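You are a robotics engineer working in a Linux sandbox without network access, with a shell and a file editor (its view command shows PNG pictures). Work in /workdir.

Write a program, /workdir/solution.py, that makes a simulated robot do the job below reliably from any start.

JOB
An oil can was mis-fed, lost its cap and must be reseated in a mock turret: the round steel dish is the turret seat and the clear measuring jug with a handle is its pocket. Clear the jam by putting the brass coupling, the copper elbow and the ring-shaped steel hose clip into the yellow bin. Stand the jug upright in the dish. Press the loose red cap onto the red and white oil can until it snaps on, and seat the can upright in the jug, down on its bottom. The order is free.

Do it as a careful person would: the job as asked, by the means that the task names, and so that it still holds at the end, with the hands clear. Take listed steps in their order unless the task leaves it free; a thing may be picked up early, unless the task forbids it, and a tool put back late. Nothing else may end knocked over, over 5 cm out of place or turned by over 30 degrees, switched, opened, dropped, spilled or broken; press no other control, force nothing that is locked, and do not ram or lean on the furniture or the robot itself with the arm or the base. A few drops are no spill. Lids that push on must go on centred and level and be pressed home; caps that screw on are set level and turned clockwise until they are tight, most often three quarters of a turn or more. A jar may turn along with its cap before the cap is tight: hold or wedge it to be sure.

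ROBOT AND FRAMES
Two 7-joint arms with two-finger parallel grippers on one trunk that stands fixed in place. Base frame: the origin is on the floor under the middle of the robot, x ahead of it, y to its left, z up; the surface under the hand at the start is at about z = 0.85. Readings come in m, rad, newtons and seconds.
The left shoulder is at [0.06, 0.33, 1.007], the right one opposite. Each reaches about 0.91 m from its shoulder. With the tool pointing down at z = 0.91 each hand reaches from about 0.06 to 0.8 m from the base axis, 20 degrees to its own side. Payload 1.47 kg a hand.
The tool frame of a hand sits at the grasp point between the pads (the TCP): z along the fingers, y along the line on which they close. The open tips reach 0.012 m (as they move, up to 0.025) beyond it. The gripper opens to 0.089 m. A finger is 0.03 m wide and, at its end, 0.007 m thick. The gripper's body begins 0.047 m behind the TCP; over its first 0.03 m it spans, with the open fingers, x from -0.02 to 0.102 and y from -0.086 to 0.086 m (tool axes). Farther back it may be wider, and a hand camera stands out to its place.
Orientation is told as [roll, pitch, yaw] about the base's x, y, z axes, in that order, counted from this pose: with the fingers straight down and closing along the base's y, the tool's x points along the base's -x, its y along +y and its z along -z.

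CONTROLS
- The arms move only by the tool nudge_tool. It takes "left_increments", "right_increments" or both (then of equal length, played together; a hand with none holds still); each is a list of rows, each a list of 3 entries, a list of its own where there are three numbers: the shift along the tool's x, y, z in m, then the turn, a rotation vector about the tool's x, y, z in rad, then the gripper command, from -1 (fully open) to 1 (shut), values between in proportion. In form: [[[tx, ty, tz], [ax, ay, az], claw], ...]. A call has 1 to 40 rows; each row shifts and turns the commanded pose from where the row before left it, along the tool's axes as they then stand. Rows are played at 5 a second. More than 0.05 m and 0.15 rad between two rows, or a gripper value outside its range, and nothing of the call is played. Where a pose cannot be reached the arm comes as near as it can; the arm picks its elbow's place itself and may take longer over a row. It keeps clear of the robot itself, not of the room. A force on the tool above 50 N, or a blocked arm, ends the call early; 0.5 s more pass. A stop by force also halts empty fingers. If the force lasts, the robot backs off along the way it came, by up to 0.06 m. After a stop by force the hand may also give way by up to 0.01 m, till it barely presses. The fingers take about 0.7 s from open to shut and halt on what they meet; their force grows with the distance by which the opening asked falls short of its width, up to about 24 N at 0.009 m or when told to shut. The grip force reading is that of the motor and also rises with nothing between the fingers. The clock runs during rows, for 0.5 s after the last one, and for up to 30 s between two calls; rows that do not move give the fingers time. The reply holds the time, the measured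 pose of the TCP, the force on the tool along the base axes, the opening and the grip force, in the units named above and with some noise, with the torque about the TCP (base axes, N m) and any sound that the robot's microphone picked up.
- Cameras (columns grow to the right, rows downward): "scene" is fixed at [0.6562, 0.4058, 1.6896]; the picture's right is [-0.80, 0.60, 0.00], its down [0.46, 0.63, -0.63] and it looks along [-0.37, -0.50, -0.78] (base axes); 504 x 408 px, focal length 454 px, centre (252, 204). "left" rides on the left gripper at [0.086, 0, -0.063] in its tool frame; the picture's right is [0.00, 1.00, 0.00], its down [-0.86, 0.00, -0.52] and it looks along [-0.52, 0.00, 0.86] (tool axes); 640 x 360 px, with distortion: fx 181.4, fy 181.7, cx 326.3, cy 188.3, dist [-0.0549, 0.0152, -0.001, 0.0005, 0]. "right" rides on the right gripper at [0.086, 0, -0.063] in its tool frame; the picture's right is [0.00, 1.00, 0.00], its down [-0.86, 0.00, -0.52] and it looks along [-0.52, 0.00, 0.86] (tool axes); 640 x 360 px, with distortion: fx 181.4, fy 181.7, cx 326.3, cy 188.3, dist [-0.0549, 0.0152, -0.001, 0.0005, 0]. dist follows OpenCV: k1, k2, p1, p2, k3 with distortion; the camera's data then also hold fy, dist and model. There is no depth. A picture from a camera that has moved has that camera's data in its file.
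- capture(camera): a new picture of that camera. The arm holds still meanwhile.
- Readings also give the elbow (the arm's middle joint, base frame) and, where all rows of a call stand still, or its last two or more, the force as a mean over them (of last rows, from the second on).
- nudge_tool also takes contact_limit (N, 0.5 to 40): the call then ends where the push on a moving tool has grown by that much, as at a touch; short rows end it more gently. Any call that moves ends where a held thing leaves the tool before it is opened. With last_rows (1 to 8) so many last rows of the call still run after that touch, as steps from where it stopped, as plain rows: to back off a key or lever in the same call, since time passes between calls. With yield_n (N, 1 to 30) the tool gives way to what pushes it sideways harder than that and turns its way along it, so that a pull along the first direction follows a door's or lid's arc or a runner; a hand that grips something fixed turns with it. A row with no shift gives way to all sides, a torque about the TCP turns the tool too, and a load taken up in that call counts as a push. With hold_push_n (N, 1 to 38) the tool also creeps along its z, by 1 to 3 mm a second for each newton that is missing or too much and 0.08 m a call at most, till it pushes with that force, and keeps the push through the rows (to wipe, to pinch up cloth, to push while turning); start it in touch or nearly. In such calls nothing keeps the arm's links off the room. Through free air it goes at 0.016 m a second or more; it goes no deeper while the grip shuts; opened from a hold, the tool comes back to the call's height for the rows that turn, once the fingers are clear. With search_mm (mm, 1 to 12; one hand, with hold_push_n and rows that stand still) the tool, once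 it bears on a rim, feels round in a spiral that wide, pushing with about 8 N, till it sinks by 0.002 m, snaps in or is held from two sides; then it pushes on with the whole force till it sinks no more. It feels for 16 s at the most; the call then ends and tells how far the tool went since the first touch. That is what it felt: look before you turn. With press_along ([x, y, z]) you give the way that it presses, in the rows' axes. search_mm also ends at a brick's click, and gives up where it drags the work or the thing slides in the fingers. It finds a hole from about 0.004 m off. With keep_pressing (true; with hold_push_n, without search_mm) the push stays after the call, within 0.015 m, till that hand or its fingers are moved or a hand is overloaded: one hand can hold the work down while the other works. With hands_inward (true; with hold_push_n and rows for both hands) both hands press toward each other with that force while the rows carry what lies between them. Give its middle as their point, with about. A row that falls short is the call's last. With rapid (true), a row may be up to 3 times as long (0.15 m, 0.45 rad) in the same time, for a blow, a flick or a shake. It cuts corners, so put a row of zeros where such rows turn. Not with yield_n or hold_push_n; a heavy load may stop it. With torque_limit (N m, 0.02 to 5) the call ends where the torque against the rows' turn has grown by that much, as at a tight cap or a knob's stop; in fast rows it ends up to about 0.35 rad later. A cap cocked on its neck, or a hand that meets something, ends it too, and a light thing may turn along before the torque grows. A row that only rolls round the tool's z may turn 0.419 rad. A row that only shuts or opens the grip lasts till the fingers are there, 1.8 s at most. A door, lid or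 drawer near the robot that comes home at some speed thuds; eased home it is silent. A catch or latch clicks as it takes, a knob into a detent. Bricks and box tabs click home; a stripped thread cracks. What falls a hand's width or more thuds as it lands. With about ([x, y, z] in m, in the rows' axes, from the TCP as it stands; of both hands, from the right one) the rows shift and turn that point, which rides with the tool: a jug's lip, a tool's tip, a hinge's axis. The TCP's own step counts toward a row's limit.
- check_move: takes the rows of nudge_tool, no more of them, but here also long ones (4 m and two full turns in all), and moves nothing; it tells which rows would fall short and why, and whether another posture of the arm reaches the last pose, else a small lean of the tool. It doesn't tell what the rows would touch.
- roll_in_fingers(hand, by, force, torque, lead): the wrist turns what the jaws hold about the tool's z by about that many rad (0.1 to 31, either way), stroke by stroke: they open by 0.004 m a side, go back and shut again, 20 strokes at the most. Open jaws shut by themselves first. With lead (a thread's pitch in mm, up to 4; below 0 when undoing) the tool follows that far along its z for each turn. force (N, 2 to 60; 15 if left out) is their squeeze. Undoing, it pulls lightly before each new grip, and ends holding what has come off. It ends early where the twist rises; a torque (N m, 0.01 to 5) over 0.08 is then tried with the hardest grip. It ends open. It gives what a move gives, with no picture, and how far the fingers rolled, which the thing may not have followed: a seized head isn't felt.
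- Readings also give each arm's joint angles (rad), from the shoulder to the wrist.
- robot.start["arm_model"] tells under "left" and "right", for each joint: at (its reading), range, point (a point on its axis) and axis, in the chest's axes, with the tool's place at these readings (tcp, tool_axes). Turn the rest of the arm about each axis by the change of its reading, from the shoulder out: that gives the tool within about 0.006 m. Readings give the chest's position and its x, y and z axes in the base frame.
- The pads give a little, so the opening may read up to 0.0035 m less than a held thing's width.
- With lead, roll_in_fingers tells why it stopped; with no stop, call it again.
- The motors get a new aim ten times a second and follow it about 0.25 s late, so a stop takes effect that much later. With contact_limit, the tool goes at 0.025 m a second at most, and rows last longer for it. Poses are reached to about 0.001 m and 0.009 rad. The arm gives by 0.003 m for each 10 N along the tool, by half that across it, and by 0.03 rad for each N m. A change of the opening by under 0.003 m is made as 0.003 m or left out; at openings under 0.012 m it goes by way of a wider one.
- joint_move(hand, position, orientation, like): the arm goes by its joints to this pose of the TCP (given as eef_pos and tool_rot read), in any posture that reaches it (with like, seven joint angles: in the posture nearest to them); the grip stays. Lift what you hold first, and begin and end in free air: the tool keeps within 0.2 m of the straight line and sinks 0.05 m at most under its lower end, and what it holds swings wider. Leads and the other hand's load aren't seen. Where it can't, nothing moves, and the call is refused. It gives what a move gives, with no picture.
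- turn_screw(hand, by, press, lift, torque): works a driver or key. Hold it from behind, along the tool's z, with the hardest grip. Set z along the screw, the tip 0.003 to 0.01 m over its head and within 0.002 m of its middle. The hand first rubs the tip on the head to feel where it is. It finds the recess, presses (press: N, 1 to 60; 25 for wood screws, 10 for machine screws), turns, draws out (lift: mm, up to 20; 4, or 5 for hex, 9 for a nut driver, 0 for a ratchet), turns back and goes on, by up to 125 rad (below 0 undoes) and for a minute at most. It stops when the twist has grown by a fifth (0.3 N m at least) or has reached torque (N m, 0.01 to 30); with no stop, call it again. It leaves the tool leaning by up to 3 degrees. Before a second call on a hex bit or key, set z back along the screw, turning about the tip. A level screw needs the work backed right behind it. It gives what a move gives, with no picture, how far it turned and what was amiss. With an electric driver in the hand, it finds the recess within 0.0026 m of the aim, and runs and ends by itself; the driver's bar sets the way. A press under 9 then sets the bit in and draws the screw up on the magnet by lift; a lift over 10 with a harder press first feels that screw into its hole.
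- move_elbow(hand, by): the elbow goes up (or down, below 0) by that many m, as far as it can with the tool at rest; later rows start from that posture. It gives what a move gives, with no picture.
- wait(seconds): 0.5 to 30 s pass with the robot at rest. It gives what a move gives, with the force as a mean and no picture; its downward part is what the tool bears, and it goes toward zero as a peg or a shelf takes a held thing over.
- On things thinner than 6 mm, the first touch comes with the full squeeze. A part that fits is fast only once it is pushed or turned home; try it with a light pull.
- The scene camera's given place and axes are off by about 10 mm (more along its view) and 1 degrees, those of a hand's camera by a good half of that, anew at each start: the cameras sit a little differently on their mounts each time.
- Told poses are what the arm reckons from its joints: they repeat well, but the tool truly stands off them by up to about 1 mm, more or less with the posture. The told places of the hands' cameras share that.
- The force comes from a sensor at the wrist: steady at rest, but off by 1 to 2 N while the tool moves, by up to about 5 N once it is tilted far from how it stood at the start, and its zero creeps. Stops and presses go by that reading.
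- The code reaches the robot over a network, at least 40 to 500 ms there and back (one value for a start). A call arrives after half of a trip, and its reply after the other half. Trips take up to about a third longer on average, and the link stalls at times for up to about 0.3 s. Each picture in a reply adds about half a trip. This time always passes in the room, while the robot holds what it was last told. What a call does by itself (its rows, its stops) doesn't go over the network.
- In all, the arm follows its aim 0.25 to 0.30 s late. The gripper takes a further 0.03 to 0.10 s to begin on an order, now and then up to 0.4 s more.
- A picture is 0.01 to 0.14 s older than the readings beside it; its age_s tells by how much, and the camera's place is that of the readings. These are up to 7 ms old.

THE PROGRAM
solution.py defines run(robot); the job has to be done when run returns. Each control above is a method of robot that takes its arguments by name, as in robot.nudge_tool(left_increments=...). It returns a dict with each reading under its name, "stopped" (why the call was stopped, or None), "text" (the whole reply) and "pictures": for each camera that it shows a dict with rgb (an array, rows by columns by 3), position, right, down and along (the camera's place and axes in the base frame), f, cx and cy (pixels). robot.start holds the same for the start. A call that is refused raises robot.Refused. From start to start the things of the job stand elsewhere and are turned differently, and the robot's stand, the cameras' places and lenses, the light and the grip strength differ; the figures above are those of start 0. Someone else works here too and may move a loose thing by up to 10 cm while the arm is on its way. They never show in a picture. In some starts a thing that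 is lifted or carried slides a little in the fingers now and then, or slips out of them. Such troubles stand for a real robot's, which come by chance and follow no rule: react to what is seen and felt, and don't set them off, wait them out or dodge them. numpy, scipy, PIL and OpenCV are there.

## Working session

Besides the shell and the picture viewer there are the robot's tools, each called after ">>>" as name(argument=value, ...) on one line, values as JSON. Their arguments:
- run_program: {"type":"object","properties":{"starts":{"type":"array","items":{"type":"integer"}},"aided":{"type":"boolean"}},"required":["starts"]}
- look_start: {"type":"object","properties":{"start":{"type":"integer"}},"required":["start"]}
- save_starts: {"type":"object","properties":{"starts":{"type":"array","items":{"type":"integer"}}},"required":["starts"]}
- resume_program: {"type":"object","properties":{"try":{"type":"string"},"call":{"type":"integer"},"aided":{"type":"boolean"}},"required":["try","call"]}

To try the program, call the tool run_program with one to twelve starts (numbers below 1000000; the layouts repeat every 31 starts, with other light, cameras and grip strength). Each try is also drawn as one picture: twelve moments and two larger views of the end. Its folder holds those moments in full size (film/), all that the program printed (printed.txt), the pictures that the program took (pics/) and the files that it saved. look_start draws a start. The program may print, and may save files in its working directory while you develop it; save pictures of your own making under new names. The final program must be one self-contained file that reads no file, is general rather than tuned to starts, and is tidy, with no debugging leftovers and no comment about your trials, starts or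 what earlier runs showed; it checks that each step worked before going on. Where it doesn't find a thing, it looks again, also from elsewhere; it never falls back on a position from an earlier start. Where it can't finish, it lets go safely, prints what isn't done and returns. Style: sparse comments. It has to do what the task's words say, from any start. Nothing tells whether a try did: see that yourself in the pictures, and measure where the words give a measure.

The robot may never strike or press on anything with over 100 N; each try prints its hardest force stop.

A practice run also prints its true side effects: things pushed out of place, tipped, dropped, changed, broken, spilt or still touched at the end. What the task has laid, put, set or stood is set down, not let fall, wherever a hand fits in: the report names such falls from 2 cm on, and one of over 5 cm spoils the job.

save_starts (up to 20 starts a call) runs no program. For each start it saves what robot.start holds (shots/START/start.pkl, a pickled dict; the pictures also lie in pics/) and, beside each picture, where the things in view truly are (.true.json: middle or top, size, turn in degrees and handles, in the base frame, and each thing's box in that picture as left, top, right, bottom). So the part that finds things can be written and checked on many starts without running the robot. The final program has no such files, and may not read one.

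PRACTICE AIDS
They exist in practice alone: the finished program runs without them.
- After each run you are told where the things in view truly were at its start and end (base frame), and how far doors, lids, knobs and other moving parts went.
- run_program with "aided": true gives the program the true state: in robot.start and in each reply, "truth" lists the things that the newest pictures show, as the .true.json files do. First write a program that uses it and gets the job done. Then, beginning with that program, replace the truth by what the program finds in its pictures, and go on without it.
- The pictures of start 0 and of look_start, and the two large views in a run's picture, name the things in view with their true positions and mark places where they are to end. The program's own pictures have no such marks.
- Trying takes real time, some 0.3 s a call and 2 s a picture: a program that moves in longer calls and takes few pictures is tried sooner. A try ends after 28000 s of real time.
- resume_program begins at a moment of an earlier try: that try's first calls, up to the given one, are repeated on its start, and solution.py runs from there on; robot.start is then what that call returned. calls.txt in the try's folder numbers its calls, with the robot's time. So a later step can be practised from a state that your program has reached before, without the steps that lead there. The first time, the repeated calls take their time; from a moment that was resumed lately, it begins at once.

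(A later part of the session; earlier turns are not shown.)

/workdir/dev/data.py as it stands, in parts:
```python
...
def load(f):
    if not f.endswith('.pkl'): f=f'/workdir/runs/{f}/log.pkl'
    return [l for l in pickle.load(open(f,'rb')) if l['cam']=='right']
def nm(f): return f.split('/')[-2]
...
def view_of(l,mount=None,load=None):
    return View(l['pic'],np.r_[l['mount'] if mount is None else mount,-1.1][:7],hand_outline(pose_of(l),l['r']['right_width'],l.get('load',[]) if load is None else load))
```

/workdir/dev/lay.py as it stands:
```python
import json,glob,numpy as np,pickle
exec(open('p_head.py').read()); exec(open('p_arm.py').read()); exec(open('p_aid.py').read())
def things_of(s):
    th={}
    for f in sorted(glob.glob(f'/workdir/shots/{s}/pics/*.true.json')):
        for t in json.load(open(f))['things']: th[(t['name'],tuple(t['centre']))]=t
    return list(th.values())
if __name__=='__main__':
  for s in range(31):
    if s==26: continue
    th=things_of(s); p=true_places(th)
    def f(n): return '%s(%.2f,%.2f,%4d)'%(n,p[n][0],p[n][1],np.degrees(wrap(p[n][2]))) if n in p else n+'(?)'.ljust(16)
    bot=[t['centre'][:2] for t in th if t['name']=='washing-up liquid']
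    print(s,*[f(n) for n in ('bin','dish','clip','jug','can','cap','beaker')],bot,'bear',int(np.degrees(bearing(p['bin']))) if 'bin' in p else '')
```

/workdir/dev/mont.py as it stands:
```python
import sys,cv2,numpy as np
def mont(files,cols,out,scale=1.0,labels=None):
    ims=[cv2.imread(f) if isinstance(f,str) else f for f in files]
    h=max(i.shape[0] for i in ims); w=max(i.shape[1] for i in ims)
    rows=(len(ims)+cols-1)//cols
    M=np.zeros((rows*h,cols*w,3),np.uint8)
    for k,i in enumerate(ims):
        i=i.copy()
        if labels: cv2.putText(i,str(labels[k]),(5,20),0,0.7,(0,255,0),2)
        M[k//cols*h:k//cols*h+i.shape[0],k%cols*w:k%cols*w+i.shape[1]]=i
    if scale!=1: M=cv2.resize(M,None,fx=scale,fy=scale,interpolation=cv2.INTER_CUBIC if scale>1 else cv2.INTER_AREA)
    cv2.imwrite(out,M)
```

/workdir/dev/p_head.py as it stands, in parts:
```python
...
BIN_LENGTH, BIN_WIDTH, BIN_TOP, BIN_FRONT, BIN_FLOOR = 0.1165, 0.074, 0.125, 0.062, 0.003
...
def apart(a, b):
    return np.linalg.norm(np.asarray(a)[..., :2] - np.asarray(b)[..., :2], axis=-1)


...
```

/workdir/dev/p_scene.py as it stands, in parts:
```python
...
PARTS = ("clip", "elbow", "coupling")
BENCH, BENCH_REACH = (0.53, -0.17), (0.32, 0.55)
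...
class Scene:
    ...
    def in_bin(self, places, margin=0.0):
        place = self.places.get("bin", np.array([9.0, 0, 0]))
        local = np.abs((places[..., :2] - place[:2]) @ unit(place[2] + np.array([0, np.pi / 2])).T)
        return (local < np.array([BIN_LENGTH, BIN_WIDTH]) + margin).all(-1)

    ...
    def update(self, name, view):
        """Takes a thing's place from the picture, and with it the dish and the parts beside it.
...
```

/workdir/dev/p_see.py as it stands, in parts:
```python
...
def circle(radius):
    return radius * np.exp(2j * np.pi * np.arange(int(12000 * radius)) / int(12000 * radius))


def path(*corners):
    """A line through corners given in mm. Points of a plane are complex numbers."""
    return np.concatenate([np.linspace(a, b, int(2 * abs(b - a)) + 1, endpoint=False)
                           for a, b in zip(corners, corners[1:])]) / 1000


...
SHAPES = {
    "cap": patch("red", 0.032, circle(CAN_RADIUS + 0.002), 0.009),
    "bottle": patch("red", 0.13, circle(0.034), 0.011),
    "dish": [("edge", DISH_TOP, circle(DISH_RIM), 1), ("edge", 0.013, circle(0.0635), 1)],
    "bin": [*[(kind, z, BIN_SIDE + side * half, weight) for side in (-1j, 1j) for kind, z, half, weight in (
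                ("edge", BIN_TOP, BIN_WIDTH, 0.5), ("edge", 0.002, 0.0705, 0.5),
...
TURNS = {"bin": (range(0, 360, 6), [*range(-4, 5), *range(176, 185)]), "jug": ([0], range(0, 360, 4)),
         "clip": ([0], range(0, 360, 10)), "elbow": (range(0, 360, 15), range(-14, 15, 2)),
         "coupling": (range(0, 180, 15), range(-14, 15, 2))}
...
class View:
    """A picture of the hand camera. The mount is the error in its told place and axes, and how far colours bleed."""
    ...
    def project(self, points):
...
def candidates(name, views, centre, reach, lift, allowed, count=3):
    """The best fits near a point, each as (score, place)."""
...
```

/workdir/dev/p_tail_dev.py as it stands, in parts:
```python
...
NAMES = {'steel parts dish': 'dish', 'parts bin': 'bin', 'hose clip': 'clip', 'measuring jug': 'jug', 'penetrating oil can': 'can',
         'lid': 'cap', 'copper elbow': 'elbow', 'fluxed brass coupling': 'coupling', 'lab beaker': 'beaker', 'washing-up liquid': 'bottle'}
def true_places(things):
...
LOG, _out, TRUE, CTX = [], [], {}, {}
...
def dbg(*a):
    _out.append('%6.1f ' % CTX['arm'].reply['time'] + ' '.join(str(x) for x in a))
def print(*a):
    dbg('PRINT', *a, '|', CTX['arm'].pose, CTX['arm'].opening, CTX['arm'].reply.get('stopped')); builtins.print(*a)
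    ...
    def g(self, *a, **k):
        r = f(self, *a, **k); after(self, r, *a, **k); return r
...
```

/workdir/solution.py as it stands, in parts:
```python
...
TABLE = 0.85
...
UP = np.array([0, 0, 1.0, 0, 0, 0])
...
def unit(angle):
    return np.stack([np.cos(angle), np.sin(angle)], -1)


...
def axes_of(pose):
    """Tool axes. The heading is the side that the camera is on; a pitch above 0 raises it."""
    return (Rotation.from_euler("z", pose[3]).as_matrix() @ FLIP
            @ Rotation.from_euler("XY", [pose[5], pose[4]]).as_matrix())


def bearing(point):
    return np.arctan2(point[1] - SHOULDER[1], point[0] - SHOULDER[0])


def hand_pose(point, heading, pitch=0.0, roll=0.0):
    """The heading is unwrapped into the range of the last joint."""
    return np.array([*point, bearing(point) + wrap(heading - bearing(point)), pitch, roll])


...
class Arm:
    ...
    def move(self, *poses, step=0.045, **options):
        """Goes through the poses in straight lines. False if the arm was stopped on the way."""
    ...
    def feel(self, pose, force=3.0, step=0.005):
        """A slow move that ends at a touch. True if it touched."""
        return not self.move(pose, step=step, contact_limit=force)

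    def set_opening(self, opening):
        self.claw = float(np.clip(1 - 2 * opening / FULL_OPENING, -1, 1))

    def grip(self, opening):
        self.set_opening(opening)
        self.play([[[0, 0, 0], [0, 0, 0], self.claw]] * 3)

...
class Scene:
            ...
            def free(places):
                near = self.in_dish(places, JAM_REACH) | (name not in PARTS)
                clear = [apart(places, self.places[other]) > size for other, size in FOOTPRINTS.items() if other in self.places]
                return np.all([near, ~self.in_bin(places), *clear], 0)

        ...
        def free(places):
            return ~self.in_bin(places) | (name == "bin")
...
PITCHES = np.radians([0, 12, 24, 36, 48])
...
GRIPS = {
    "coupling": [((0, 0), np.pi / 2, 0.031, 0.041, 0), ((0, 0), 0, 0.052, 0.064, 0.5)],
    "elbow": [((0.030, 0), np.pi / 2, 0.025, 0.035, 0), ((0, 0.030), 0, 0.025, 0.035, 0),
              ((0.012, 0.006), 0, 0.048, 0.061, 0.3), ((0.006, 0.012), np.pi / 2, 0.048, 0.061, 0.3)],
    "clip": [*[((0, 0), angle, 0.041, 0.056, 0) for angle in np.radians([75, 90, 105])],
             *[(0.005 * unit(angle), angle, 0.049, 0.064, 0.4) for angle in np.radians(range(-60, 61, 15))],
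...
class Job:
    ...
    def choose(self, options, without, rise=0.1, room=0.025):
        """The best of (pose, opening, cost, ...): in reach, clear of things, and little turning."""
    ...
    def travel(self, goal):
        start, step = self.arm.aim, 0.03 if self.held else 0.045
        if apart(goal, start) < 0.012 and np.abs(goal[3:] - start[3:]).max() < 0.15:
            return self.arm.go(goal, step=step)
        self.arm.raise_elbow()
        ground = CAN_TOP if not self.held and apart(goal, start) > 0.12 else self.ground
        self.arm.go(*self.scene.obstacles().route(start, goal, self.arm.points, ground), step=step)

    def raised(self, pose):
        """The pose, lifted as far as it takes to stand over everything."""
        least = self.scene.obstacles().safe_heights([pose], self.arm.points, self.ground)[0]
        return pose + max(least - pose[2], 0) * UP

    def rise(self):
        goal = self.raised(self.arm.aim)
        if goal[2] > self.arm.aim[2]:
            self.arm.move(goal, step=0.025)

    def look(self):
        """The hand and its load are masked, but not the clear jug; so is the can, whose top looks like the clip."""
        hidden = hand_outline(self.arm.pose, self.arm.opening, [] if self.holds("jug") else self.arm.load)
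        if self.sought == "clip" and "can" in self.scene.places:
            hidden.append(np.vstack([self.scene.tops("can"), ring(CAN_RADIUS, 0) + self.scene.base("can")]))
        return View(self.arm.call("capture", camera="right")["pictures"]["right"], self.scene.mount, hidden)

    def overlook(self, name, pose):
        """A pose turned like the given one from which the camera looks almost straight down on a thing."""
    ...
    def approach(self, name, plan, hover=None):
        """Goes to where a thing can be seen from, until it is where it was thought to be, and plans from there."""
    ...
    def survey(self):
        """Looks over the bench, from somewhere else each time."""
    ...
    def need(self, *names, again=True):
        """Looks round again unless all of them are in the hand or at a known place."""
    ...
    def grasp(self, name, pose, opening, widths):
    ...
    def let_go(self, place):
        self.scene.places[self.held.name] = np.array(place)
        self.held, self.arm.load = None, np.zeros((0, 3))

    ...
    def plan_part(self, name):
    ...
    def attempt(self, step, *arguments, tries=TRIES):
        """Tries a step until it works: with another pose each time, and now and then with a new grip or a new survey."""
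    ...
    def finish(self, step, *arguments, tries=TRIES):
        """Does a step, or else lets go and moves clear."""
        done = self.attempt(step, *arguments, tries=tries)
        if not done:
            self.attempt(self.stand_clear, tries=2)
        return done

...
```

```bash
cd /workdir; cut -c1-220 runs/016_start1007/calls.txt | sed -n 1,75p; cat dev/p_tail_dev.py dev/data.py dev/t11.py
```

```text
1 2.8 s nudge_tool
2 4.1 s move_elbow
3 7.1 s nudge_tool
4 7.4 s capture
5 10.1 s nudge_tool
6 10.3 s capture
7 12.7 s nudge_tool
8 12.9 s capture
9 16.4 s nudge_tool
10 16.7 s capture
11 20.6 s nudge_tool
12 20.9 s capture
13 23.4 s nudge_tool
14 23.6 s capture
15 27.3 s nudge_tool
16 27.6 s capture
17 43.0 s nudge_tool
18 43.3 s capture
19 50.0 s nudge_tool
20 50.2 s capture
21 64.3 s nudge_tool
22 64.6 s capture
23 66.8 s nudge_tool
24 70.6 s nudge_tool
25 70.9 s capture
26 73.8 s nudge_tool
27 74.1 s capture
28 76.3 s nudge_tool
29 83.1 s nudge_tool
30 84.2 s nudge_tool
31 87.8 s nudge_tool
32 88.0 s capture
33 93.4 s nudge_tool
34 93.7 s capture
35 96.0 s nudge_tool
36 99.1 s nudge_tool
37 99.4 s capture
38 102.4 s nudge_tool
39 102.7 s capture
40 104.7 s nudge_tool
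41 111.2 s nudge_tool
42 111.5 s capture
43 113.2 s nudge_tool
44 119.9 s nudge_tool
45 121.5 s nudge_tool
46 123.5 s nudge_tool
47 124.6 s nudge_tool
48 124.8 s capture
49 131.2 s nudge_tool
50 131.4 s capture
51 133.7 s nudge_tool
52 136.7 s nudge_tool
53 136.9 s capture
54 139.9 s nudge_tool
55 140.1 s capture
56 142.0 s nudge_tool
57 144.5 s nudge_tool
58 147.0 s nudge_tool
59 147.2 s capture
60 150.0 s nudge_tool
61 150.2 s capture
62 152.5 s nudge_tool
63 155.3 s nudge_tool
64 155.6 s capture
65 158.5 s nudge_tool
66 158.8 s capture
67 160.8 s nudge_tool
68 167.8 s nudge_tool
69 168.0 s capture
70 170.3 s nudge_tool
71 173.1 s nudge_tool
72 173.3 s capture
73 176.3 s nudge_tool
74 176.5 s capture
75 178.7 s nudge_tool


import pickle, builtins, traceback
NAMES = {'steel parts dish': 'dish', 'parts bin': 'bin', 'hose clip': 'clip', 'measuring jug': 'jug', 'penetrating oil can': 'can',
         'lid': 'cap', 'copper elbow': 'elbow', 'fluxed brass coupling': 'coupling', 'lab beaker': 'beaker', 'washing-up liquid': 'bottle'}
def true_places(things):
    out = {}
    bins = [t for t in things if t['name'] == 'parts bin']
    for t in things:
        n = NAMES.get(t['name'])
        if n is None: continue
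        if n == 'bin' and (t['centre'][0] > min(b['centre'][0] for b in bins) or 'red' in str(t.get('colour'))): continue
        c, a = np.array(t['centre'][:2]), np.radians(t['yaw'])
        if n == 'jug': c = c - 0.0143 * unit(a)
        if n == 'bin': a -= np.pi / 2
        if n == 'clip': a -= np.pi / 2; c = c - 0.0046 * unit(a)
        if n == 'elbow': c = c + 0.0163 * unit(a - np.pi / 4); a += np.pi / 2
        out[n] = np.array([*c, a])
    return out
LOG, _out, TRUE, CTX = [], [], {}, {}
np.set_printoptions(precision=4, suppress=True, linewidth=200)
def dbg(*a):
    _out.append('%6.1f ' % CTX['arm'].reply['time'] + ' '.join(str(x) for x in a))
def print(*a):
    dbg('PRINT', *a, '|', CTX['arm'].pose, CTX['arm'].opening, CTX['arm'].reply.get('stopped')); builtins.print(*a)
def _wrap(cls, name, after):
    f = getattr(cls, name)
    def g(self, *a, **k):
        r = f(self, *a, **k); after(self, r, *a, **k); return r
    g.__name__ = name
    setattr(cls, name, g)
def _call(self, r, control, **k):
    if 'truth' in r: TRUE.update(true_places(r['truth']))
    if control == 'capture':
        LOG.append(dict(tag=CTX.get('tag', ''), cam='right', pic=r['pictures']['right'], truth=r.get('truth', []), load=self.load, mount=CTX['scene'].mount,
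                        r={k: v for k, v in self.reply.items() if k not in ('pictures', 'truth', 'text')}))
    elif 'contact_limit' in k and r['stopped']: dbg('  touch', np.array(r['right_eef_pos']), r['right_force'])
    elif r.get('stopped'): dbg('  STOP', r['stopped'])
    if r.get('heard'): dbg('  heard', r['heard'], np.array(r['right_eef_pos']), r['right_force'])
_wrap(Arm, 'call', _call)
_wrap(Arm, '__init__', lambda s, r, *a: CTX.update(arm=s))
_wrap(Scene, '__init__', lambda s, r, *a: CTX.update(scene=s))
import os
def _find(self, r, name, views, *a):
    e = ''; others = sorted(['%.2f' % f[0] for f in r])[::-1][1:]; r = max(r, key=lambda f: f[0], default=(0, None))
    if name in TRUE and r[1] is not None:
        d = r[1] - TRUE[name]; e = 'err %.1f %.1f %d' % (d[0] * 1000, d[1] * 1000, np.degrees(wrap(d[2])) if name in TURNS else 0)
    dbg('  find', name, 'n%d' % len(views), 'pic', len(LOG) - 1, '%.2f' % r[0], r[1], e, *others)
    if len(views) == 1: LOG[-1]['tag'] += ' ' + name
_f0 = Scene.find
def _f1(self, name, views, centre, reach, allowed, least):
    r = _f0(self, name, views, centre, reach, allowed, 0); _find(self, r, name, views); return [f for f in r if f[0] > least]
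Scene.find = _f1
_wrap(Job, 'choose', lambda s, r, *a, **k: dbg('  choose', r[0]))
_wrap(Job, 'calibrate', lambda s, r, *a: dbg('mount', s.scene.mount))
_wrap(Job, 'take', lambda s, r, n: dbg('take', n, s.held.width))
_wrap(Job, 'set_down', lambda s, r, p, *a: dbg('set_down', r, s.arm.pose - p))
_wrap(Job, 'lift', lambda s, r, e, w: dbg('weight %.2f' % (-s.arm.push - e)))
_fit_cap, _fit_mount = fit_cap, fit_mount
def fit_cap(view, base, *a, **k):
    r = _fit_cap(view, base, *a, **k); dbg('  fit_cap', a, k, r[0], (r[0] - base) * 1000, r[1], 'true', TRUE.get('cap')); return r
def fit_mount(g):
    r = _fit_mount(g); dbg('  fit_mount', [len(v) for v, _ in g], r[1]); return r
_attempt = Job.attempt
def _att(self, step, *a, **k):
    dbg('STEP', step.__name__, *a); return _attempt(self, step, *a, **k)
Job.attempt = _att
_run = run
def run(robot):
    try:
        _run(robot)
    except Exception:
        _out.append(traceback.format_exc()); raise
    finally:
        pickle.dump(LOG, open('log.pkl', 'wb'))
        open('dbg.txt', 'w').write('\n'.join(_out) + '\n')
import pickle,glob,sys,time,os
sys.path.insert(0,'/workdir/dev')
from mont import mont
for _f in ('p_head','p_arm','p_see','p_scene','p_job'): exec(open(f'/workdir/dev/{_f}.py').read())
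_a=open('/workdir/dev/p_tail_dev.py').read(); exec(_a[:_a.index('LOG, _out')])
np.set_printoptions(precision=4,suppress=True,linewidth=200)
FILES=sorted(glob.glob('/workdir/runs/00[678]_start*/log.pkl'))
FILES=[f for f in FILES if f.split('/')[-2] not in ('006_start1','007_start20')]
def load(f):
    if not f.endswith('.pkl'): f=f'/workdir/runs/{f}/log.pkl'
    return [l for l in pickle.load(open(f,'rb')) if l['cam']=='right']
def nm(f): return f.split('/')[-2]
def truth_of(L):
    p={}
    for l in L: p.update(true_places(l['truth']))
    return p
CAL=pickle.load(open('/workdir/dev/cals.pkl','rb'))
def pose_of(l):
    a=Arm.__new__(Arm); a.reply=l['r']; return a.pose
def view_of(l,mount=None,load=None):
    return View(l['pic'],np.r_[l['mount'] if mount is None else mount,-1.1][:7],hand_outline(pose_of(l),l['r']['right_width'],l.get('load',[]) if load is None else load))
import cv2,sys,glob,pickle,numpy as np
from mont import mont
ims=[];lab=[]
for a in sys.argv[2:]:
    r,i=a.split(':')
    if i[0]=='f': f=sorted(glob.glob(f'/workdir/runs/{r}/film/*.png'))[int(i[1:])]; im=cv2.imread(f); im=cv2.resize(im,(int(im.shape[1]*360/im.shape[0]),360)) if im.shape[0]>420 else im
    else: im=np.ascontiguousarray(pickle.load(open(f'/workdir/runs/{r}/log.pkl','rb'))[int(i)]['pic']['rgb'][...,::-1])
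    ims.append(im); lab.append(a[4:])
mont(ims,int(sys.argv[1]),'m1.png',labels=lab)
```

View /workdir/runs/016_start1007/film.png

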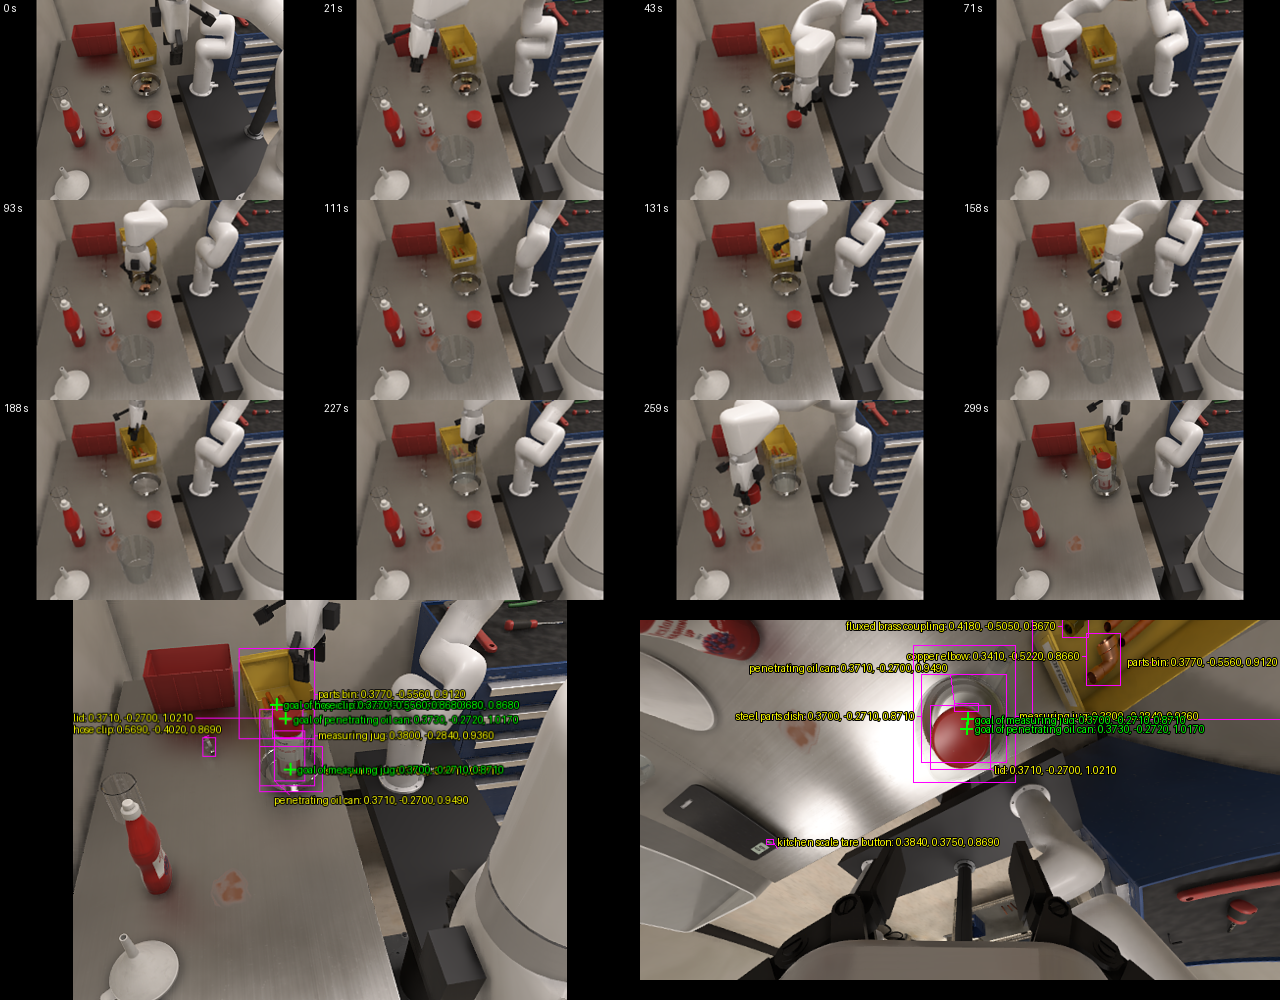

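```bash
cd /workdir/dev; cat mont.py; python3 -c "
import cv2,json
from mont import mont
ims=[cv2.imread(f'/workdir/runs/016_start1007/pics/{i:03d}_right.png') for i in (26,29,33,35,42,45)]
mont(ims,2,'m1.png',labels=['26','29','33','35','42','45'])
print(open('/workdir/runs/016_start1007/pics/033_right.json').read())
"
```

```text
import sys,cv2,numpy as np
def mont(files,cols,out,scale=1.0,labels=None):
    ims=[cv2.imread(f) if isinstance(f,str) else f for f in files]
    h=max(i.shape[0] for i in ims); w=max(i.shape[1] for i in ims)
    rows=(len(ims)+cols-1)//cols
    M=np.zeros((rows*h,cols*w,3),np.uint8)
    for k,i in enumerate(ims):
        i=i.copy()
        if labels: cv2.putText(i,str(labels[k]),(5,20),0,0.7,(0,255,0),2)
        M[k//cols*h:k//cols*h+i.shape[0],k%cols*w:k%cols*w+i.shape[1]]=i
    if scale!=1: M=cv2.resize(M,None,fx=scale,fy=scale,interpolation=cv2.INTER_CUBIC if scale>1 else cv2.INTER_AREA)
    cv2.imwrite(out,M)
{"position": [0.5074, -0.2317, 0.9755], "right": [0.7117, 0.7025, -0.0011], "down": [0.6019, -0.6089, 0.5166], "along": [0.3623, -0.3682, -0.8562], "f": 181.4, "cx": 326.3, "cy": 188.3, "fy": 181.7, "dist": [-0.0549, 0.0152, -0.001, 0.0005, 0], "model": "radial", "age_s": 0.046}
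```

View /workdir/dev/m1.png

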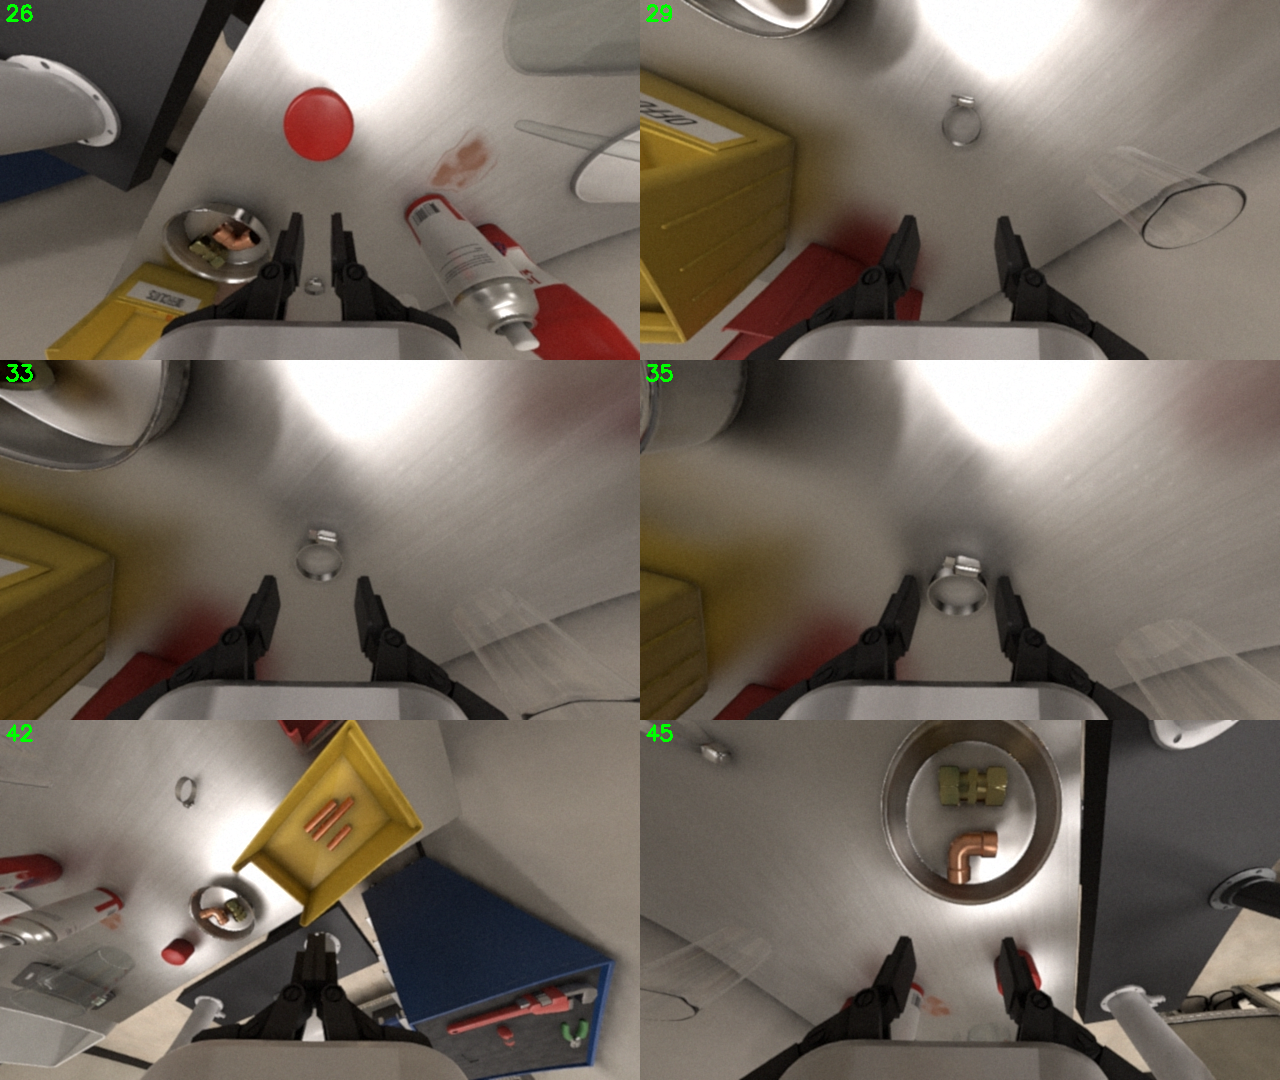

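```bash
cd /workdir/dev; cat > s1.py <<'E'
from data import *
import json
ims=[];lab=[]
def crop(v,p,tag):
    px=v.project(np.array([p]))[0]; d=np.linalg.norm(v.position-p)
    if not (20<px[0]<620 and 20<px[1]<340) or (p-v.position)@v.axes[:,2]<0.03: return
    r=int(181*0.05/((p-v.position)@v.axes[:,2]))+4
    c=cv2.getRectSubPix(np.ascontiguousarray(v.picture['rgb'][...,::-1]),(2*r,2*r),tuple(map(float,px)))
    ims.append(cv2.resize(c,(160,160),interpolation=cv2.INTER_CUBIC)); lab.append(f'{tag} {d:.2f}')
for f in sorted(glob.glob('/workdir/runs/016_start1007/pics/*_right.json')):
    if int(f[-14:-11])<42: continue
    p=json.load(open(f)); p['rgb']=cv2.imread(f[:-4]+'png')[...,::-1].copy(); p['position']=np.array(p['position'])
    crop(View(p,np.zeros(7),[]),np.array([.569,-.402,.869]),f[-14:-11])
L=load('013_start58')
for i,l in enumerate(L):
    t=[t for t in l['truth'] if t['name']=='hose clip']
    if t and i>=12:
        if i<16: print(i,t[0])
        crop(view_of(l),np.array(t[0]['centre']),i)
print(len(ims))
mont(ims[:56],8,'m1.png',labels=lab)
E
python3 s1.py
```

```text
12 {'name': 'hose clip', 'centre': [0.559, -0.415, 0.869], 'size': [0.042, 0.049, 0.012], 'yaw': -136.0, 'tilt': 91, 'foot_top_z': [0.839, 0.898]}
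13 {'name': 'hose clip', 'centre': [0.559, -0.415, 0.869], 'size': [0.042, 0.049, 0.012], 'yaw': -136.0, 'tilt': 91, 'foot_top_z': [0.839, 0.898]}
14 {'name': 'hose clip', 'centre': [0.559, -0.415, 0.869], 'size': [0.042, 0.049, 0.012], 'yaw': -136.0, 'tilt': 91, 'foot_top_z': [0.839, 0.898]}
15 {'name': 'hose clip', 'centre': [0.559, -0.415, 0.869], 'size': [0.042, 0.049, 0.012], 'yaw': -136.0, 'tilt': 91, 'foot_top_z': [0.839, 0.898]}
70
```

View /workdir/dev/m1.png

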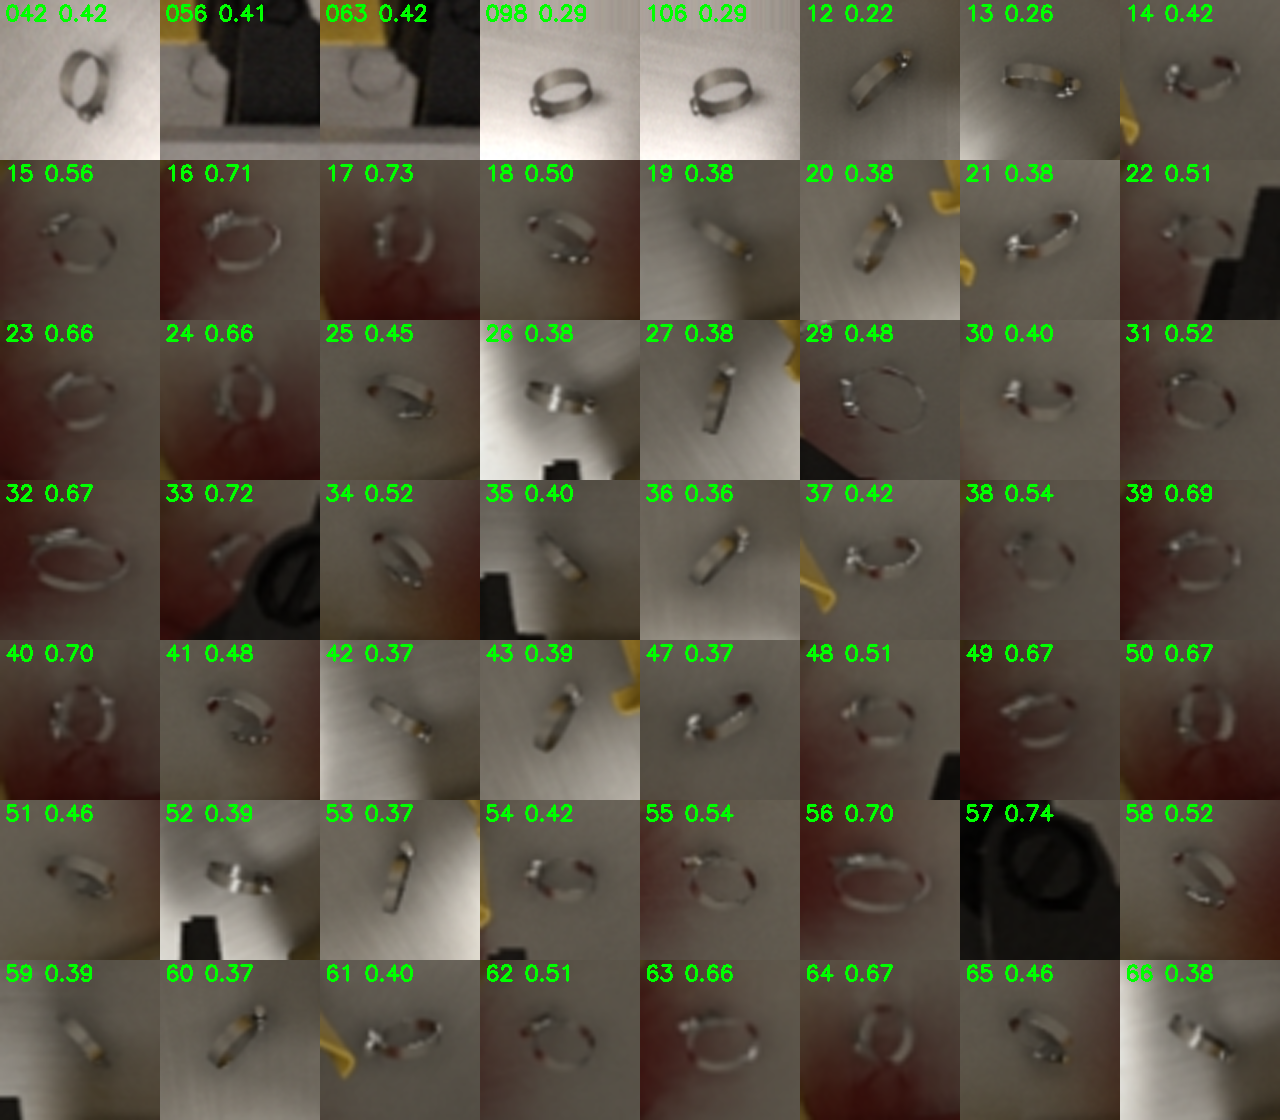

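```bash
cd /workdir/dev; cat > s2.py <<'E'
from data import *
from multiprocessing import Pool
def one(f):
    L=load(f); out=[]; T={}
    for i,l in enumerate(L):
        T.update(true_places(l['truth']))
        if 'bin' not in l['tag'].split() or 'bin' not in T: continue
        s=Scene(); s.places['bin']=T['bin']; v=view_of(l)
        held=len(l['load'])>0
        for n in PARTS:
            fits=candidates(n,[v],T['bin'][:2],BIN_LENGTH,BIN_FLOOR,lambda p:s.in_bin(p,-0.015))
            z=[t['centre'][2] for t in l['truth'] if NAMES.get(t['name'])==n]
            there=n in T and s.in_bin(T[n]) and (not z or z[0]<0.9)
            true=max([sc for sc,p in fits if there and apart(p,T[n])<0.02],default=0)
            false=max([sc for sc,p in fits if not(there and apart(p,T[n])<0.04)],default=0)
            out.append((nm(f),i,n,bool(there),held,true,false))
    return out
if __name__=='__main__':
    R=sum(Pool(2).map(one,sorted(glob.glob('/workdir/runs/01[35]_start*/log.pkl'))),[])
    pickle.dump(R,open('s2.pkl','wb'))
    for n in PARTS:
        t=np.array([r[5] for r in R if r[2]==n and r[3]]); f=np.array([r[6] for r in R if r[2]==n and not r[3]]); g=np.array([r[6] for r in R if r[2]==n and r[3]])
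        print(n,'true',len(t),np.percentile(t,[5,25,50,75,95]),'absent',len(f),np.percentile(f,[50,75,90,100]),'false when there',np.percentile(g,[50,75,90,100]))
E
OMP_NUM_THREADS=1 python3 s2.py; ls /workdir/runs | grep -c .; python3 lay.py 2>/dev/null | head -40
```

```text
clip true 112 [0.     0.3611 0.5248 0.8899 1.1202] absent 30 [0.471  0.5185 0.5678 0.725 ] false when there [0.4452 0.5194 0.5868 0.6625]
elbow true 72 [0.     0.     0.3759 0.4972 0.5866] absent 70 [0.3577 0.3943 0.4481 0.4821] false when there [0.3698 0.409  0.4578 0.4893]
coupling true 24 [0.     0.     0.2731 0.3282 0.408 ] absent 118 [0.2864 0.332  0.3607 0.4286] false when there [0.2828 0.3169 0.3468 0.3642]
80
0 bin(0.42,-0.51,   0) dish(0.34,-0.32,   0) clip(0.51,-0.24, -96) jug(0.45,0.10, -24) can(0.57,-0.15, 155) cap(0.36,-0.05,   0) beaker(?)              [[0.67, -0.01]] bear -26
1 bin(0.30,-0.35,  95) dish(0.33,-0.12,   0) clip(0.55,-0.25, 124) jug(0.31,0.16,   9) can(0.48,0.13, -79) cap(0.31,0.00,   0) beaker(?)              [] bear -4
2 bin(0.35,-0.49,   0) dish(0.33,-0.28,  90) clip(0.49,-0.33,-176) jug(0.32,0.14,   6) can(0.53,-0.25, -88) cap(0.36,-0.10,   0) beaker(?)              [[0.67, -0.06]] bear -28
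3 bin(0.47,-0.44,   0) dish(0.46,-0.23,-167) clip(0.63,-0.19,  71) jug(0.45,0.13,-105) can(0.51,-0.04,  81) cap(0.36,-0.05,   0) beaker(?)              [[0.67, -0.01]] bear -15
4 bin(0.42,-0.49,   0) dish(0.39,-0.26, -18) clip(0.57,-0.26, 101) jug(0.45,0.12, -63) can(0.54,-0.18,  99) cap(0.41,-0.10,   0) beaker(?)              [] bear -24
5 bin(0.37,-0.57, -75) dish(0.37,-0.33, 166) clip(0.58,-0.35,  36) jug(0.40,0.13, 132) can(0.49,-0.09,  58) cap(0.36,-0.10,   0) beaker(?)              [[0.67, -0.06]] bear -37
6 bin(0.38,-0.56,  95) dish(0.34,-0.31, 140) clip(0.53,-0.41, 176) jug(0.41,0.17,-115) can(0.55,-0.16,-141) cap(0.36,-0.05,   0) beaker(?)              [] bear -35
7 bin(0.47,-0.45,   0) dish(0.39,-0.24, 109) clip(0.60,-0.28, -40) jug(0.42,0.21, 176) can(0.58,-0.08, -68) cap(0.41,-0.10,   0) beaker(?)              [[0.72, -0.06]] bear -15
8 bin(0.35,-0.59,  75) dish(0.40,-0.30,   0) clip(0.59,-0.40,-165) jug(0.48,0.09,  99) can(0.59,-0.05, 168) cap(0.36,-0.05,   0) beaker(?)              [[0.67, -0.01]] bear -41
9 bin(0.42,-0.43,   0) dish(0.34,-0.24, 158) clip(0.49,-0.20,-107) jug(0.35,0.14, -96) can(0.47,0.01, -89) cap(0.36,-0.10,   0) beaker(?)              [[0.67, -0.06]] bear -15
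10 bin(0.31,-0.61,   4) dish(0.33,-0.37,-151) clip(0.53,-0.47, -88) jug(0.44,0.18, -79) can(0.40,-0.04,  11) cap(0.31,-0.05,   0) beaker(?)              [[0.62, -0.01]] bear -48
11 bin(0.37,-0.44,   0) dish(0.32,-0.25, -13) clip(0.54,-0.29,-153) jug(0.40,0.09,  11) can(0.46,-0.05,  99) cap(0.36,-0.05,   0) beaker(?)              [] bear -19
12 bin(0.39,-0.58,-116) dish(0.40,-0.33, 107) clip(0.56,-0.35, -11) jug(0.50,0.05,  13) can(0.69,-0.43,-150) cap(0.41,-0.10,   0) beaker(?)              [] bear -37
13 bin(0.37,-0.44,   0) dish(0.33,-0.20,  15) clip(0.47,-0.26,   0) jug(0.36,0.13, -49) can(0.51,-0.18,  85) cap(0.36,-0.05,   0) beaker(?)              [] bear -19
14 bin(0.57,-0.46,   0) dish(0.56,-0.27,  52) clip(0.76,-0.39, 155) jug(0.48,0.08, -88) can(0.71,-0.00,  68) cap(0.51,-0.10,   0) beaker(?)              [] bear -14
15 bin(0.38,-0.56,  99) dish(0.37,-0.27, -17) clip(0.57,-0.29, 119) jug(0.45,0.17, -57) can(0.56,-0.04, 149) cap(0.36,-0.05,   0) beaker(?)              [[0.67, -0.01]] bear -35
16 bin(0.34,-0.49,   0) dish(0.37,-0.29,   2) clip(0.50,-0.23,  45) jug(0.28,0.15, -79) can(0.60,-0.30, -22) cap(0.31,-0.10,   0) beaker(?)              [[0.62, -0.06]] bear -30
17 bin(0.42,-0.49,   0) dish(0.43,-0.30, -84) clip(0.58,-0.34, -40) jug(0.55,0.00,  78) can(0.58,-0.15, 114) cap(0.41,-0.10,   0) beaker(?)              [] bear -24
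18 bin(0.37,-0.44,   0) dish(0.37,-0.25, -94) clip(0.55,-0.15, -92) jug(0.35,0.19, 140) can(0.54,-0.04, 121) cap(0.36,-0.05,   0) beaker(?)              [] bear -19
19 bin(0.42,-0.51,   0) dish(0.33,-0.28,-144) clip(0.50,-0.32, -98) jug(0.31,0.11, -97) can(0.63,-0.20,  59) cap(0.36,-0.05,   0) beaker(?)              [[0.67, -0.01]] bear -25
20 bin(0.32,-0.40, -83) dish(0.38,-0.18, -91) clip(0.45,-0.36,  76) jug(0.48,0.17,-103) can(0.59,-0.12, -34) cap(0.36,-0.05,   0) beaker(?)              [] bear -14
21 bin(0.37,-0.46,  96) dish(0.39,-0.21,   0) clip(0.54,-0.27,  38) jug(0.45,0.14, 165) can(0.50,-0.02,  18) cap(0.36,-0.05,   0) beaker(?)              [] bear -23
22 bin(0.42,-0.51,   0) dish(0.37,-0.22,  54) clip(0.55,-0.26, -61) jug(0.45,0.07, 179) can(0.57,-0.38,  15) cap(0.36,-0.05,   0) beaker(?)              [[0.67, -0.01]] bear -26
23 bin(0.37,-0.44,   0) dish(0.33,-0.20,-165) clip(0.48,-0.25,-142) jug(0.38,0.22, -38) can(0.56,-0.06, 173) cap(0.36,-0.05,   0) beaker(?)              [[0.67, -0.01]] bear -19
24 bin(0.37,-0.44,   0) dish(0.34,-0.25,   0) clip(0.50,-0.27, -87) jug(0.30,0.05,  38) can(0.60,-0.24, -83) cap(0.31,-0.10,   0) beaker(?)              [[0.62, -0.06]] bear -19
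25 bin(0.38,-0.58, -82) dish(0.44,-0.31, -93) clip(0.59,-0.44, -52) jug(0.47,0.09, -52) can(0.61,-0.18,  40) cap(0.36,-0.05,   0) beaker(?)              [[0.67, -0.01]] bear -38
27 bin(0.37,-0.49,   0) dish(0.38,-0.26,  81) clip(0.55,-0.41, 172) jug(0.40,0.17,-173) can(0.53,0.01, 170) cap(0.36,-0.10,   0) beaker(?)              [[0.67, -0.06]] bear -27
28 bin(0.30,-0.49,  77) dish(0.34,-0.24,   0) clip(0.52,-0.36,  -3) jug(0.37,0.09, 150) can(0.45,-0.11, -58) cap(0.31,-0.10,   0) beaker(?)              [[0.62, -0.06]] bear -34
29 bin(0.40,-0.45,   4) dish(0.45,-0.18,  -2) clip(0.61,-0.30,   9) jug(0.42,0.20, -45) can(0.58,-0.04, -53) cap(0.36,-0.05,   0) beaker(?)              [[0.67, -0.01]] bear -20
30 bin(0.37,-0.44,   0) dish(0.37,-0.26,-168) clip(0.51,-0.16,   6) jug(0.40,0.10, 145) can(0.58,-0.04, -26) cap(0.36,-0.05,   0) beaker(?)              [[0.67, -0.01]] bear -19
```

```bash
cd /workdir/dev; cp p_job.py p_job_v3.py; cp p_see.py p_see_v3.py; cp p_scene.py p_scene_v3.py; cp ../solution.py solution_v3.py
cat > s3.py <<'E'
from data import *
def rims(*spans):
    return np.concatenate([path(a + s * 6j, b + s * 6j) for a, b in spans for s in (-1, 1)])
def mk(kind='edge',wc=1,wh=1,ws=2.5):
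    S=[]
    for z,spans,w in ((0.002,[(-9,9)],.15),(0.039,[(-9,9)],.3),(0.031,[(-19,-11),(11,19)],.15),(0.010,[(-19,-11),(11,19)],.075)):
        for a,b in spans:
            for s in (-1,1): S.append((kind,z,path(a+s*6j,b+s*6j),w))
    S+=[(kind,0.0205,path(s*20.5-6j,s*20.5+6j),.2) for s in (-1,1)]
    S+=[('contrast',0.008,0.02+circle(0.005),wh),('contrast',0.02,circle(0.04),-ws),('contrast',0.031,path(-19-6j,19-6j,19+6j,-19+6j,-19-6j),wc)]
    return S
L=load('013_start58'); T=np.array([.559,-.415])
TURNS['e']=(range(0,360,15),range(-14,15,2))
V={i:view_of(L[i]) for i in range(12,70)}
sets=[[12],[13],[19],[20],[27],[36],[43],[53],[60],list(range(14,21)),list(range(21,28)),list(range(30,37)),list(range(37,44))]
for kind in ('edge','line'):
    SHAPES['e']=mk(kind)
    for s in sets:
        t=time.time()
        f=candidates('e',[V[i] for i in s],T+[.03,.02] if len(s)==1 else BENCH,0.13 if len(s)==1 else BENCH_REACH,0,lambda p:np.ones(p.shape[:-1],bool),4)
        print(kind,s[0],len(s),' | '.join('%.2f d%3.0f a%4.0f'%(sc,apart(p,T)*1000,np.degrees(p[2])) for sc,p in f),'%.1fs'%(time.time()-t))
E
OMP_NUM_THREADS=1 python3 s3.py
```

```text
edge 12 1 0.94 d  1 a 225 | 0.78 d116 a  -2 | 0.83 d137 a 270 | 0.71 d 79 a 188 0.2s
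edge 13 1 0.89 d 90 a 178 | 0.89 d106 a  -8 | 0.96 d  2 a 217 | 0.83 d 92 a  90 0.2s
edge 19 1 1.07 d162 a  91 | 0.85 d 99 a 341 | 0.99 d103 a 197 | 0.85 d 92 a   2 0.2s
edge 20 1 1.12 d 99 a   0 | 1.14 d110 a  90 | 1.08 d 92 a  90 | 0.96 d  4 a 219 0.2s
edge 27 1 1.30 d214 a  41 | 1.24 d191 a  41 | 1.15 d117 a  90 | 1.14 d  2 a  41 0.2s
edge 36 1 1.34 d 89 a  90 | 1.27 d107 a  90 | 1.22 d 76 a  92 | 1.10 d  4 a 223 0.2s
edge 43 1 1.09 d101 a   2 | 1.12 d 70 a   0 | 1.00 d 99 a  86 | 0.97 d  8 a  20 0.2s
edge 53 1 1.22 d 99 a  90 | 1.20 d117 a  90 | 1.03 d 92 a   2 | 1.17 d221 a  41 0.2s
edge 60 1 1.38 d109 a 270 | 1.16 d 94 a  92 | 1.17 d132 a  90 | 1.03 d 94 a 182 0.2s
edge 14 7 0.89 d252 a 309 | 0.71 d574 a  90 | 0.73 d225 a 105 | 0.73 d278 a 113 1.7s
edge 21 7 0.73 d382 a 268 | 0.75 d263 a 304 | 0.75 d364 a  98 | 0.67 d693 a 182 1.6s
edge 30 7 1.02 d809 a  90 | 0.80 d796 a  86 | 0.73 d213 a 291 | 0.67 d226 a  90 1.5s
edge 37 7 0.85 d270 a 298 | 0.75 d423 a 118 | 0.74 d251 a 135 | 0.69 d195 a 180 1.6s
line 12 1 0.97 d  4 a 229 | 0.78 d111 a 272 | 0.86 d128 a 276 | 0.83 d 95 a 268 0.2s
line 13 1 0.86 d 98 a 268 | 0.74 d130 a 270 | 0.80 d 85 a 262 | 0.80 d  1 a 217 0.2s
line 19 1 1.16 d  4 a 223 | 0.70 d153 a  92 | 0.83 d120 a  99 | 0.89 d103 a  21 0.2s
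line 20 1 0.84 d 94 a  92 | 0.85 d  4 a 223 | 0.83 d111 a  92 | 0.88 d 81 a  94 0.2s
line 27 1 1.07 d100 a  92 | 1.00 d119 a  92 | 1.00 d 86 a  92 | 1.04 d  5 a 219 0.2s
line 36 1 1.11 d  2 a 223 | 0.93 d 94 a  90 | 0.83 d131 a 270 | 0.74 d 74 a 103 0.2s
line 43 1 1.04 d102 a   0 | 0.97 d  6 a  39 | 0.78 d101 a  96 | 0.89 d 73 a   8 0.2s
line 53 1 1.00 d 97 a   0 | 1.02 d  2 a 219 | 0.87 d100 a  90 | 0.89 d218 a  41 0.2s
line 60 1 1.05 d  4 a 223 | 0.99 d111 a 278 | 0.95 d134 a 270 | 0.87 d 92 a  82 0.2s
line 14 7 0.67 d252 a 319 | 0.65 d222 a 134 | 0.65 d574 a  90 | 0.61 d451 a  90 1.6s
line 21 7 0.60 d254 a 307 | 0.58 d617 a  94 | 0.57 d426 a 285 | 0.58 d160 a 214 1.6s
line 30 7 0.67 d790 a  88 | 0.71 d  2 a 223 | 0.60 d235 a 328 | 0.59 d571 a 137 1.5s
line 37 7 0.63 d222 a 122 | 0.63 d563 a  90 | 0.62 d262 a 122 | 0.59 d423 a 120 1.6s
```

```bash
cd /workdir/dev; cat mk.sh; cat > p_tail_edge.py <<'E'


def stand_up(self, name, rng):
    """Practice only: turns a part on edge and sets it down somewhere free."""
    global PITCHES
    keep, grips = PITCHES, GRIPS[name]
    PITCHES, GRIPS[name] = np.radians([48]), [g for g in grips if g[4] == 0]
    try:
        if not self.held:
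            pose, opening, _, width = self.approach(name, lambda: self.plan_part(name))
            self.grasp(name, pose, opening, (width - 0.009, width + 0.009))
    finally:
        PITCHES, GRIPS[name] = keep, grips
    self.travel(self.raised(self.arm.aim + 0.1 * UP))
    options, dish = [], self.scene.places["dish"]
    for _ in range(400):
        xy = dish[:2] + rng.uniform(0.1, 0.27) * unit(rng.uniform(-1.3, 1.6))
        if not (0.33 < xy[0] < 0.62 and xy[1] > -0.47) or self.scene.in_bin(xy, 0.03): continue
        pose = hand_pose([*xy, 0], rng.uniform(-np.pi, np.pi), np.radians(-42))
        pose[2] = TABLE + 0.004 - (self.arm.load @ axes_of(pose).T)[:, 2].min()
        options.append((pose, self.held.width + 0.01, 0))
    pose = self.choose(options, [], rise=0.18)[0]
    self.travel(pose + 0.06 * UP)
    self.arm.feel(pose - 0.02 * UP, 2)
    centre = (self.arm.load @ axes_of(self.arm.pose).T).mean(0) + self.arm.pose[:3]
    self.arm.grip(self.held.width + 0.012)
    self.let_go([*centre[:2], 0])
    self.arm.move(self.arm.aim + 0.08 * UP, step=0.02)
    self.rise()
    self.arm.move(self.arm.aim + 0.06 * UP)


def collect(self, name, rng):
    CTX['tag'] = 'survey_' + name
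    self.survey()
    for k in range(5):
        self.scene.places[name] = TRUE[name] + (rng.normal(0, 0.035, 3) if k < 2 else 0)
        self.sought = name
        CTX['tag'] = 'near_' + name
        base = self.scene.base(name)
        try:
            self.arm.set_opening(0.056)
            self.travel(self.overlook(name, hand_pose(base, bearing(base) + rng.uniform(-2, 2), rng.choice([0, 0, 0.2, 0.4]))))
            self.look()
        except Setback as e:
            dbg('collect', e)
    CTX['tag'] = ''


def bin_look(self):
    base = self.scene.base("bin")
    self.sought = None
    self.arm.set_opening(0.02)
    self.travel(self.overlook("bin", hand_pose(base, bearing(base))))
    CTX['tag'] = 'binlook'
    self.scene.update("bin", self.look())
    CTX['tag'] = ''


def _experiment(self):
    rng = np.random.default_rng(int(abs(self.arm.pose[0]) * 1e7))
    self.finish(self.get_bearings, tries=3)
    for f in (stand_up, collect, bin_look): setattr(Job, f.__name__, f)
    self.attempt(self.bin_look, tries=2)
    self.finish(self.clear, "elbow", tries=4)
    self.attempt(self.bin_look, tries=2)
    for name in ("clip", "coupling"):
        def step():
            self.need(name)
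            self.stand_up(name, rng)
        if self.finish(step, tries=3):
            self.attempt(lambda: self.collect(name, rng), tries=1)
            self.attempt(self.bin_look, tries=2)
    self.attempt(self.stand_clear, tries=2)
Job.run = _experiment
E
sh mk.sh p_tail_dev.py p_tail_edge.py; tail -3 ../solution.py
```

```text
cd /workdir/dev
cat p_head.py p_arm.py p_see.py p_scene.py p_job.py $@ > ../solution.py
python -m py_compile ../solution.py; rm -rf ../__pycache__
            self.attempt(self.bin_look, tries=2)
    self.attempt(self.stand_clear, tries=2)
Job.run = _experiment
```

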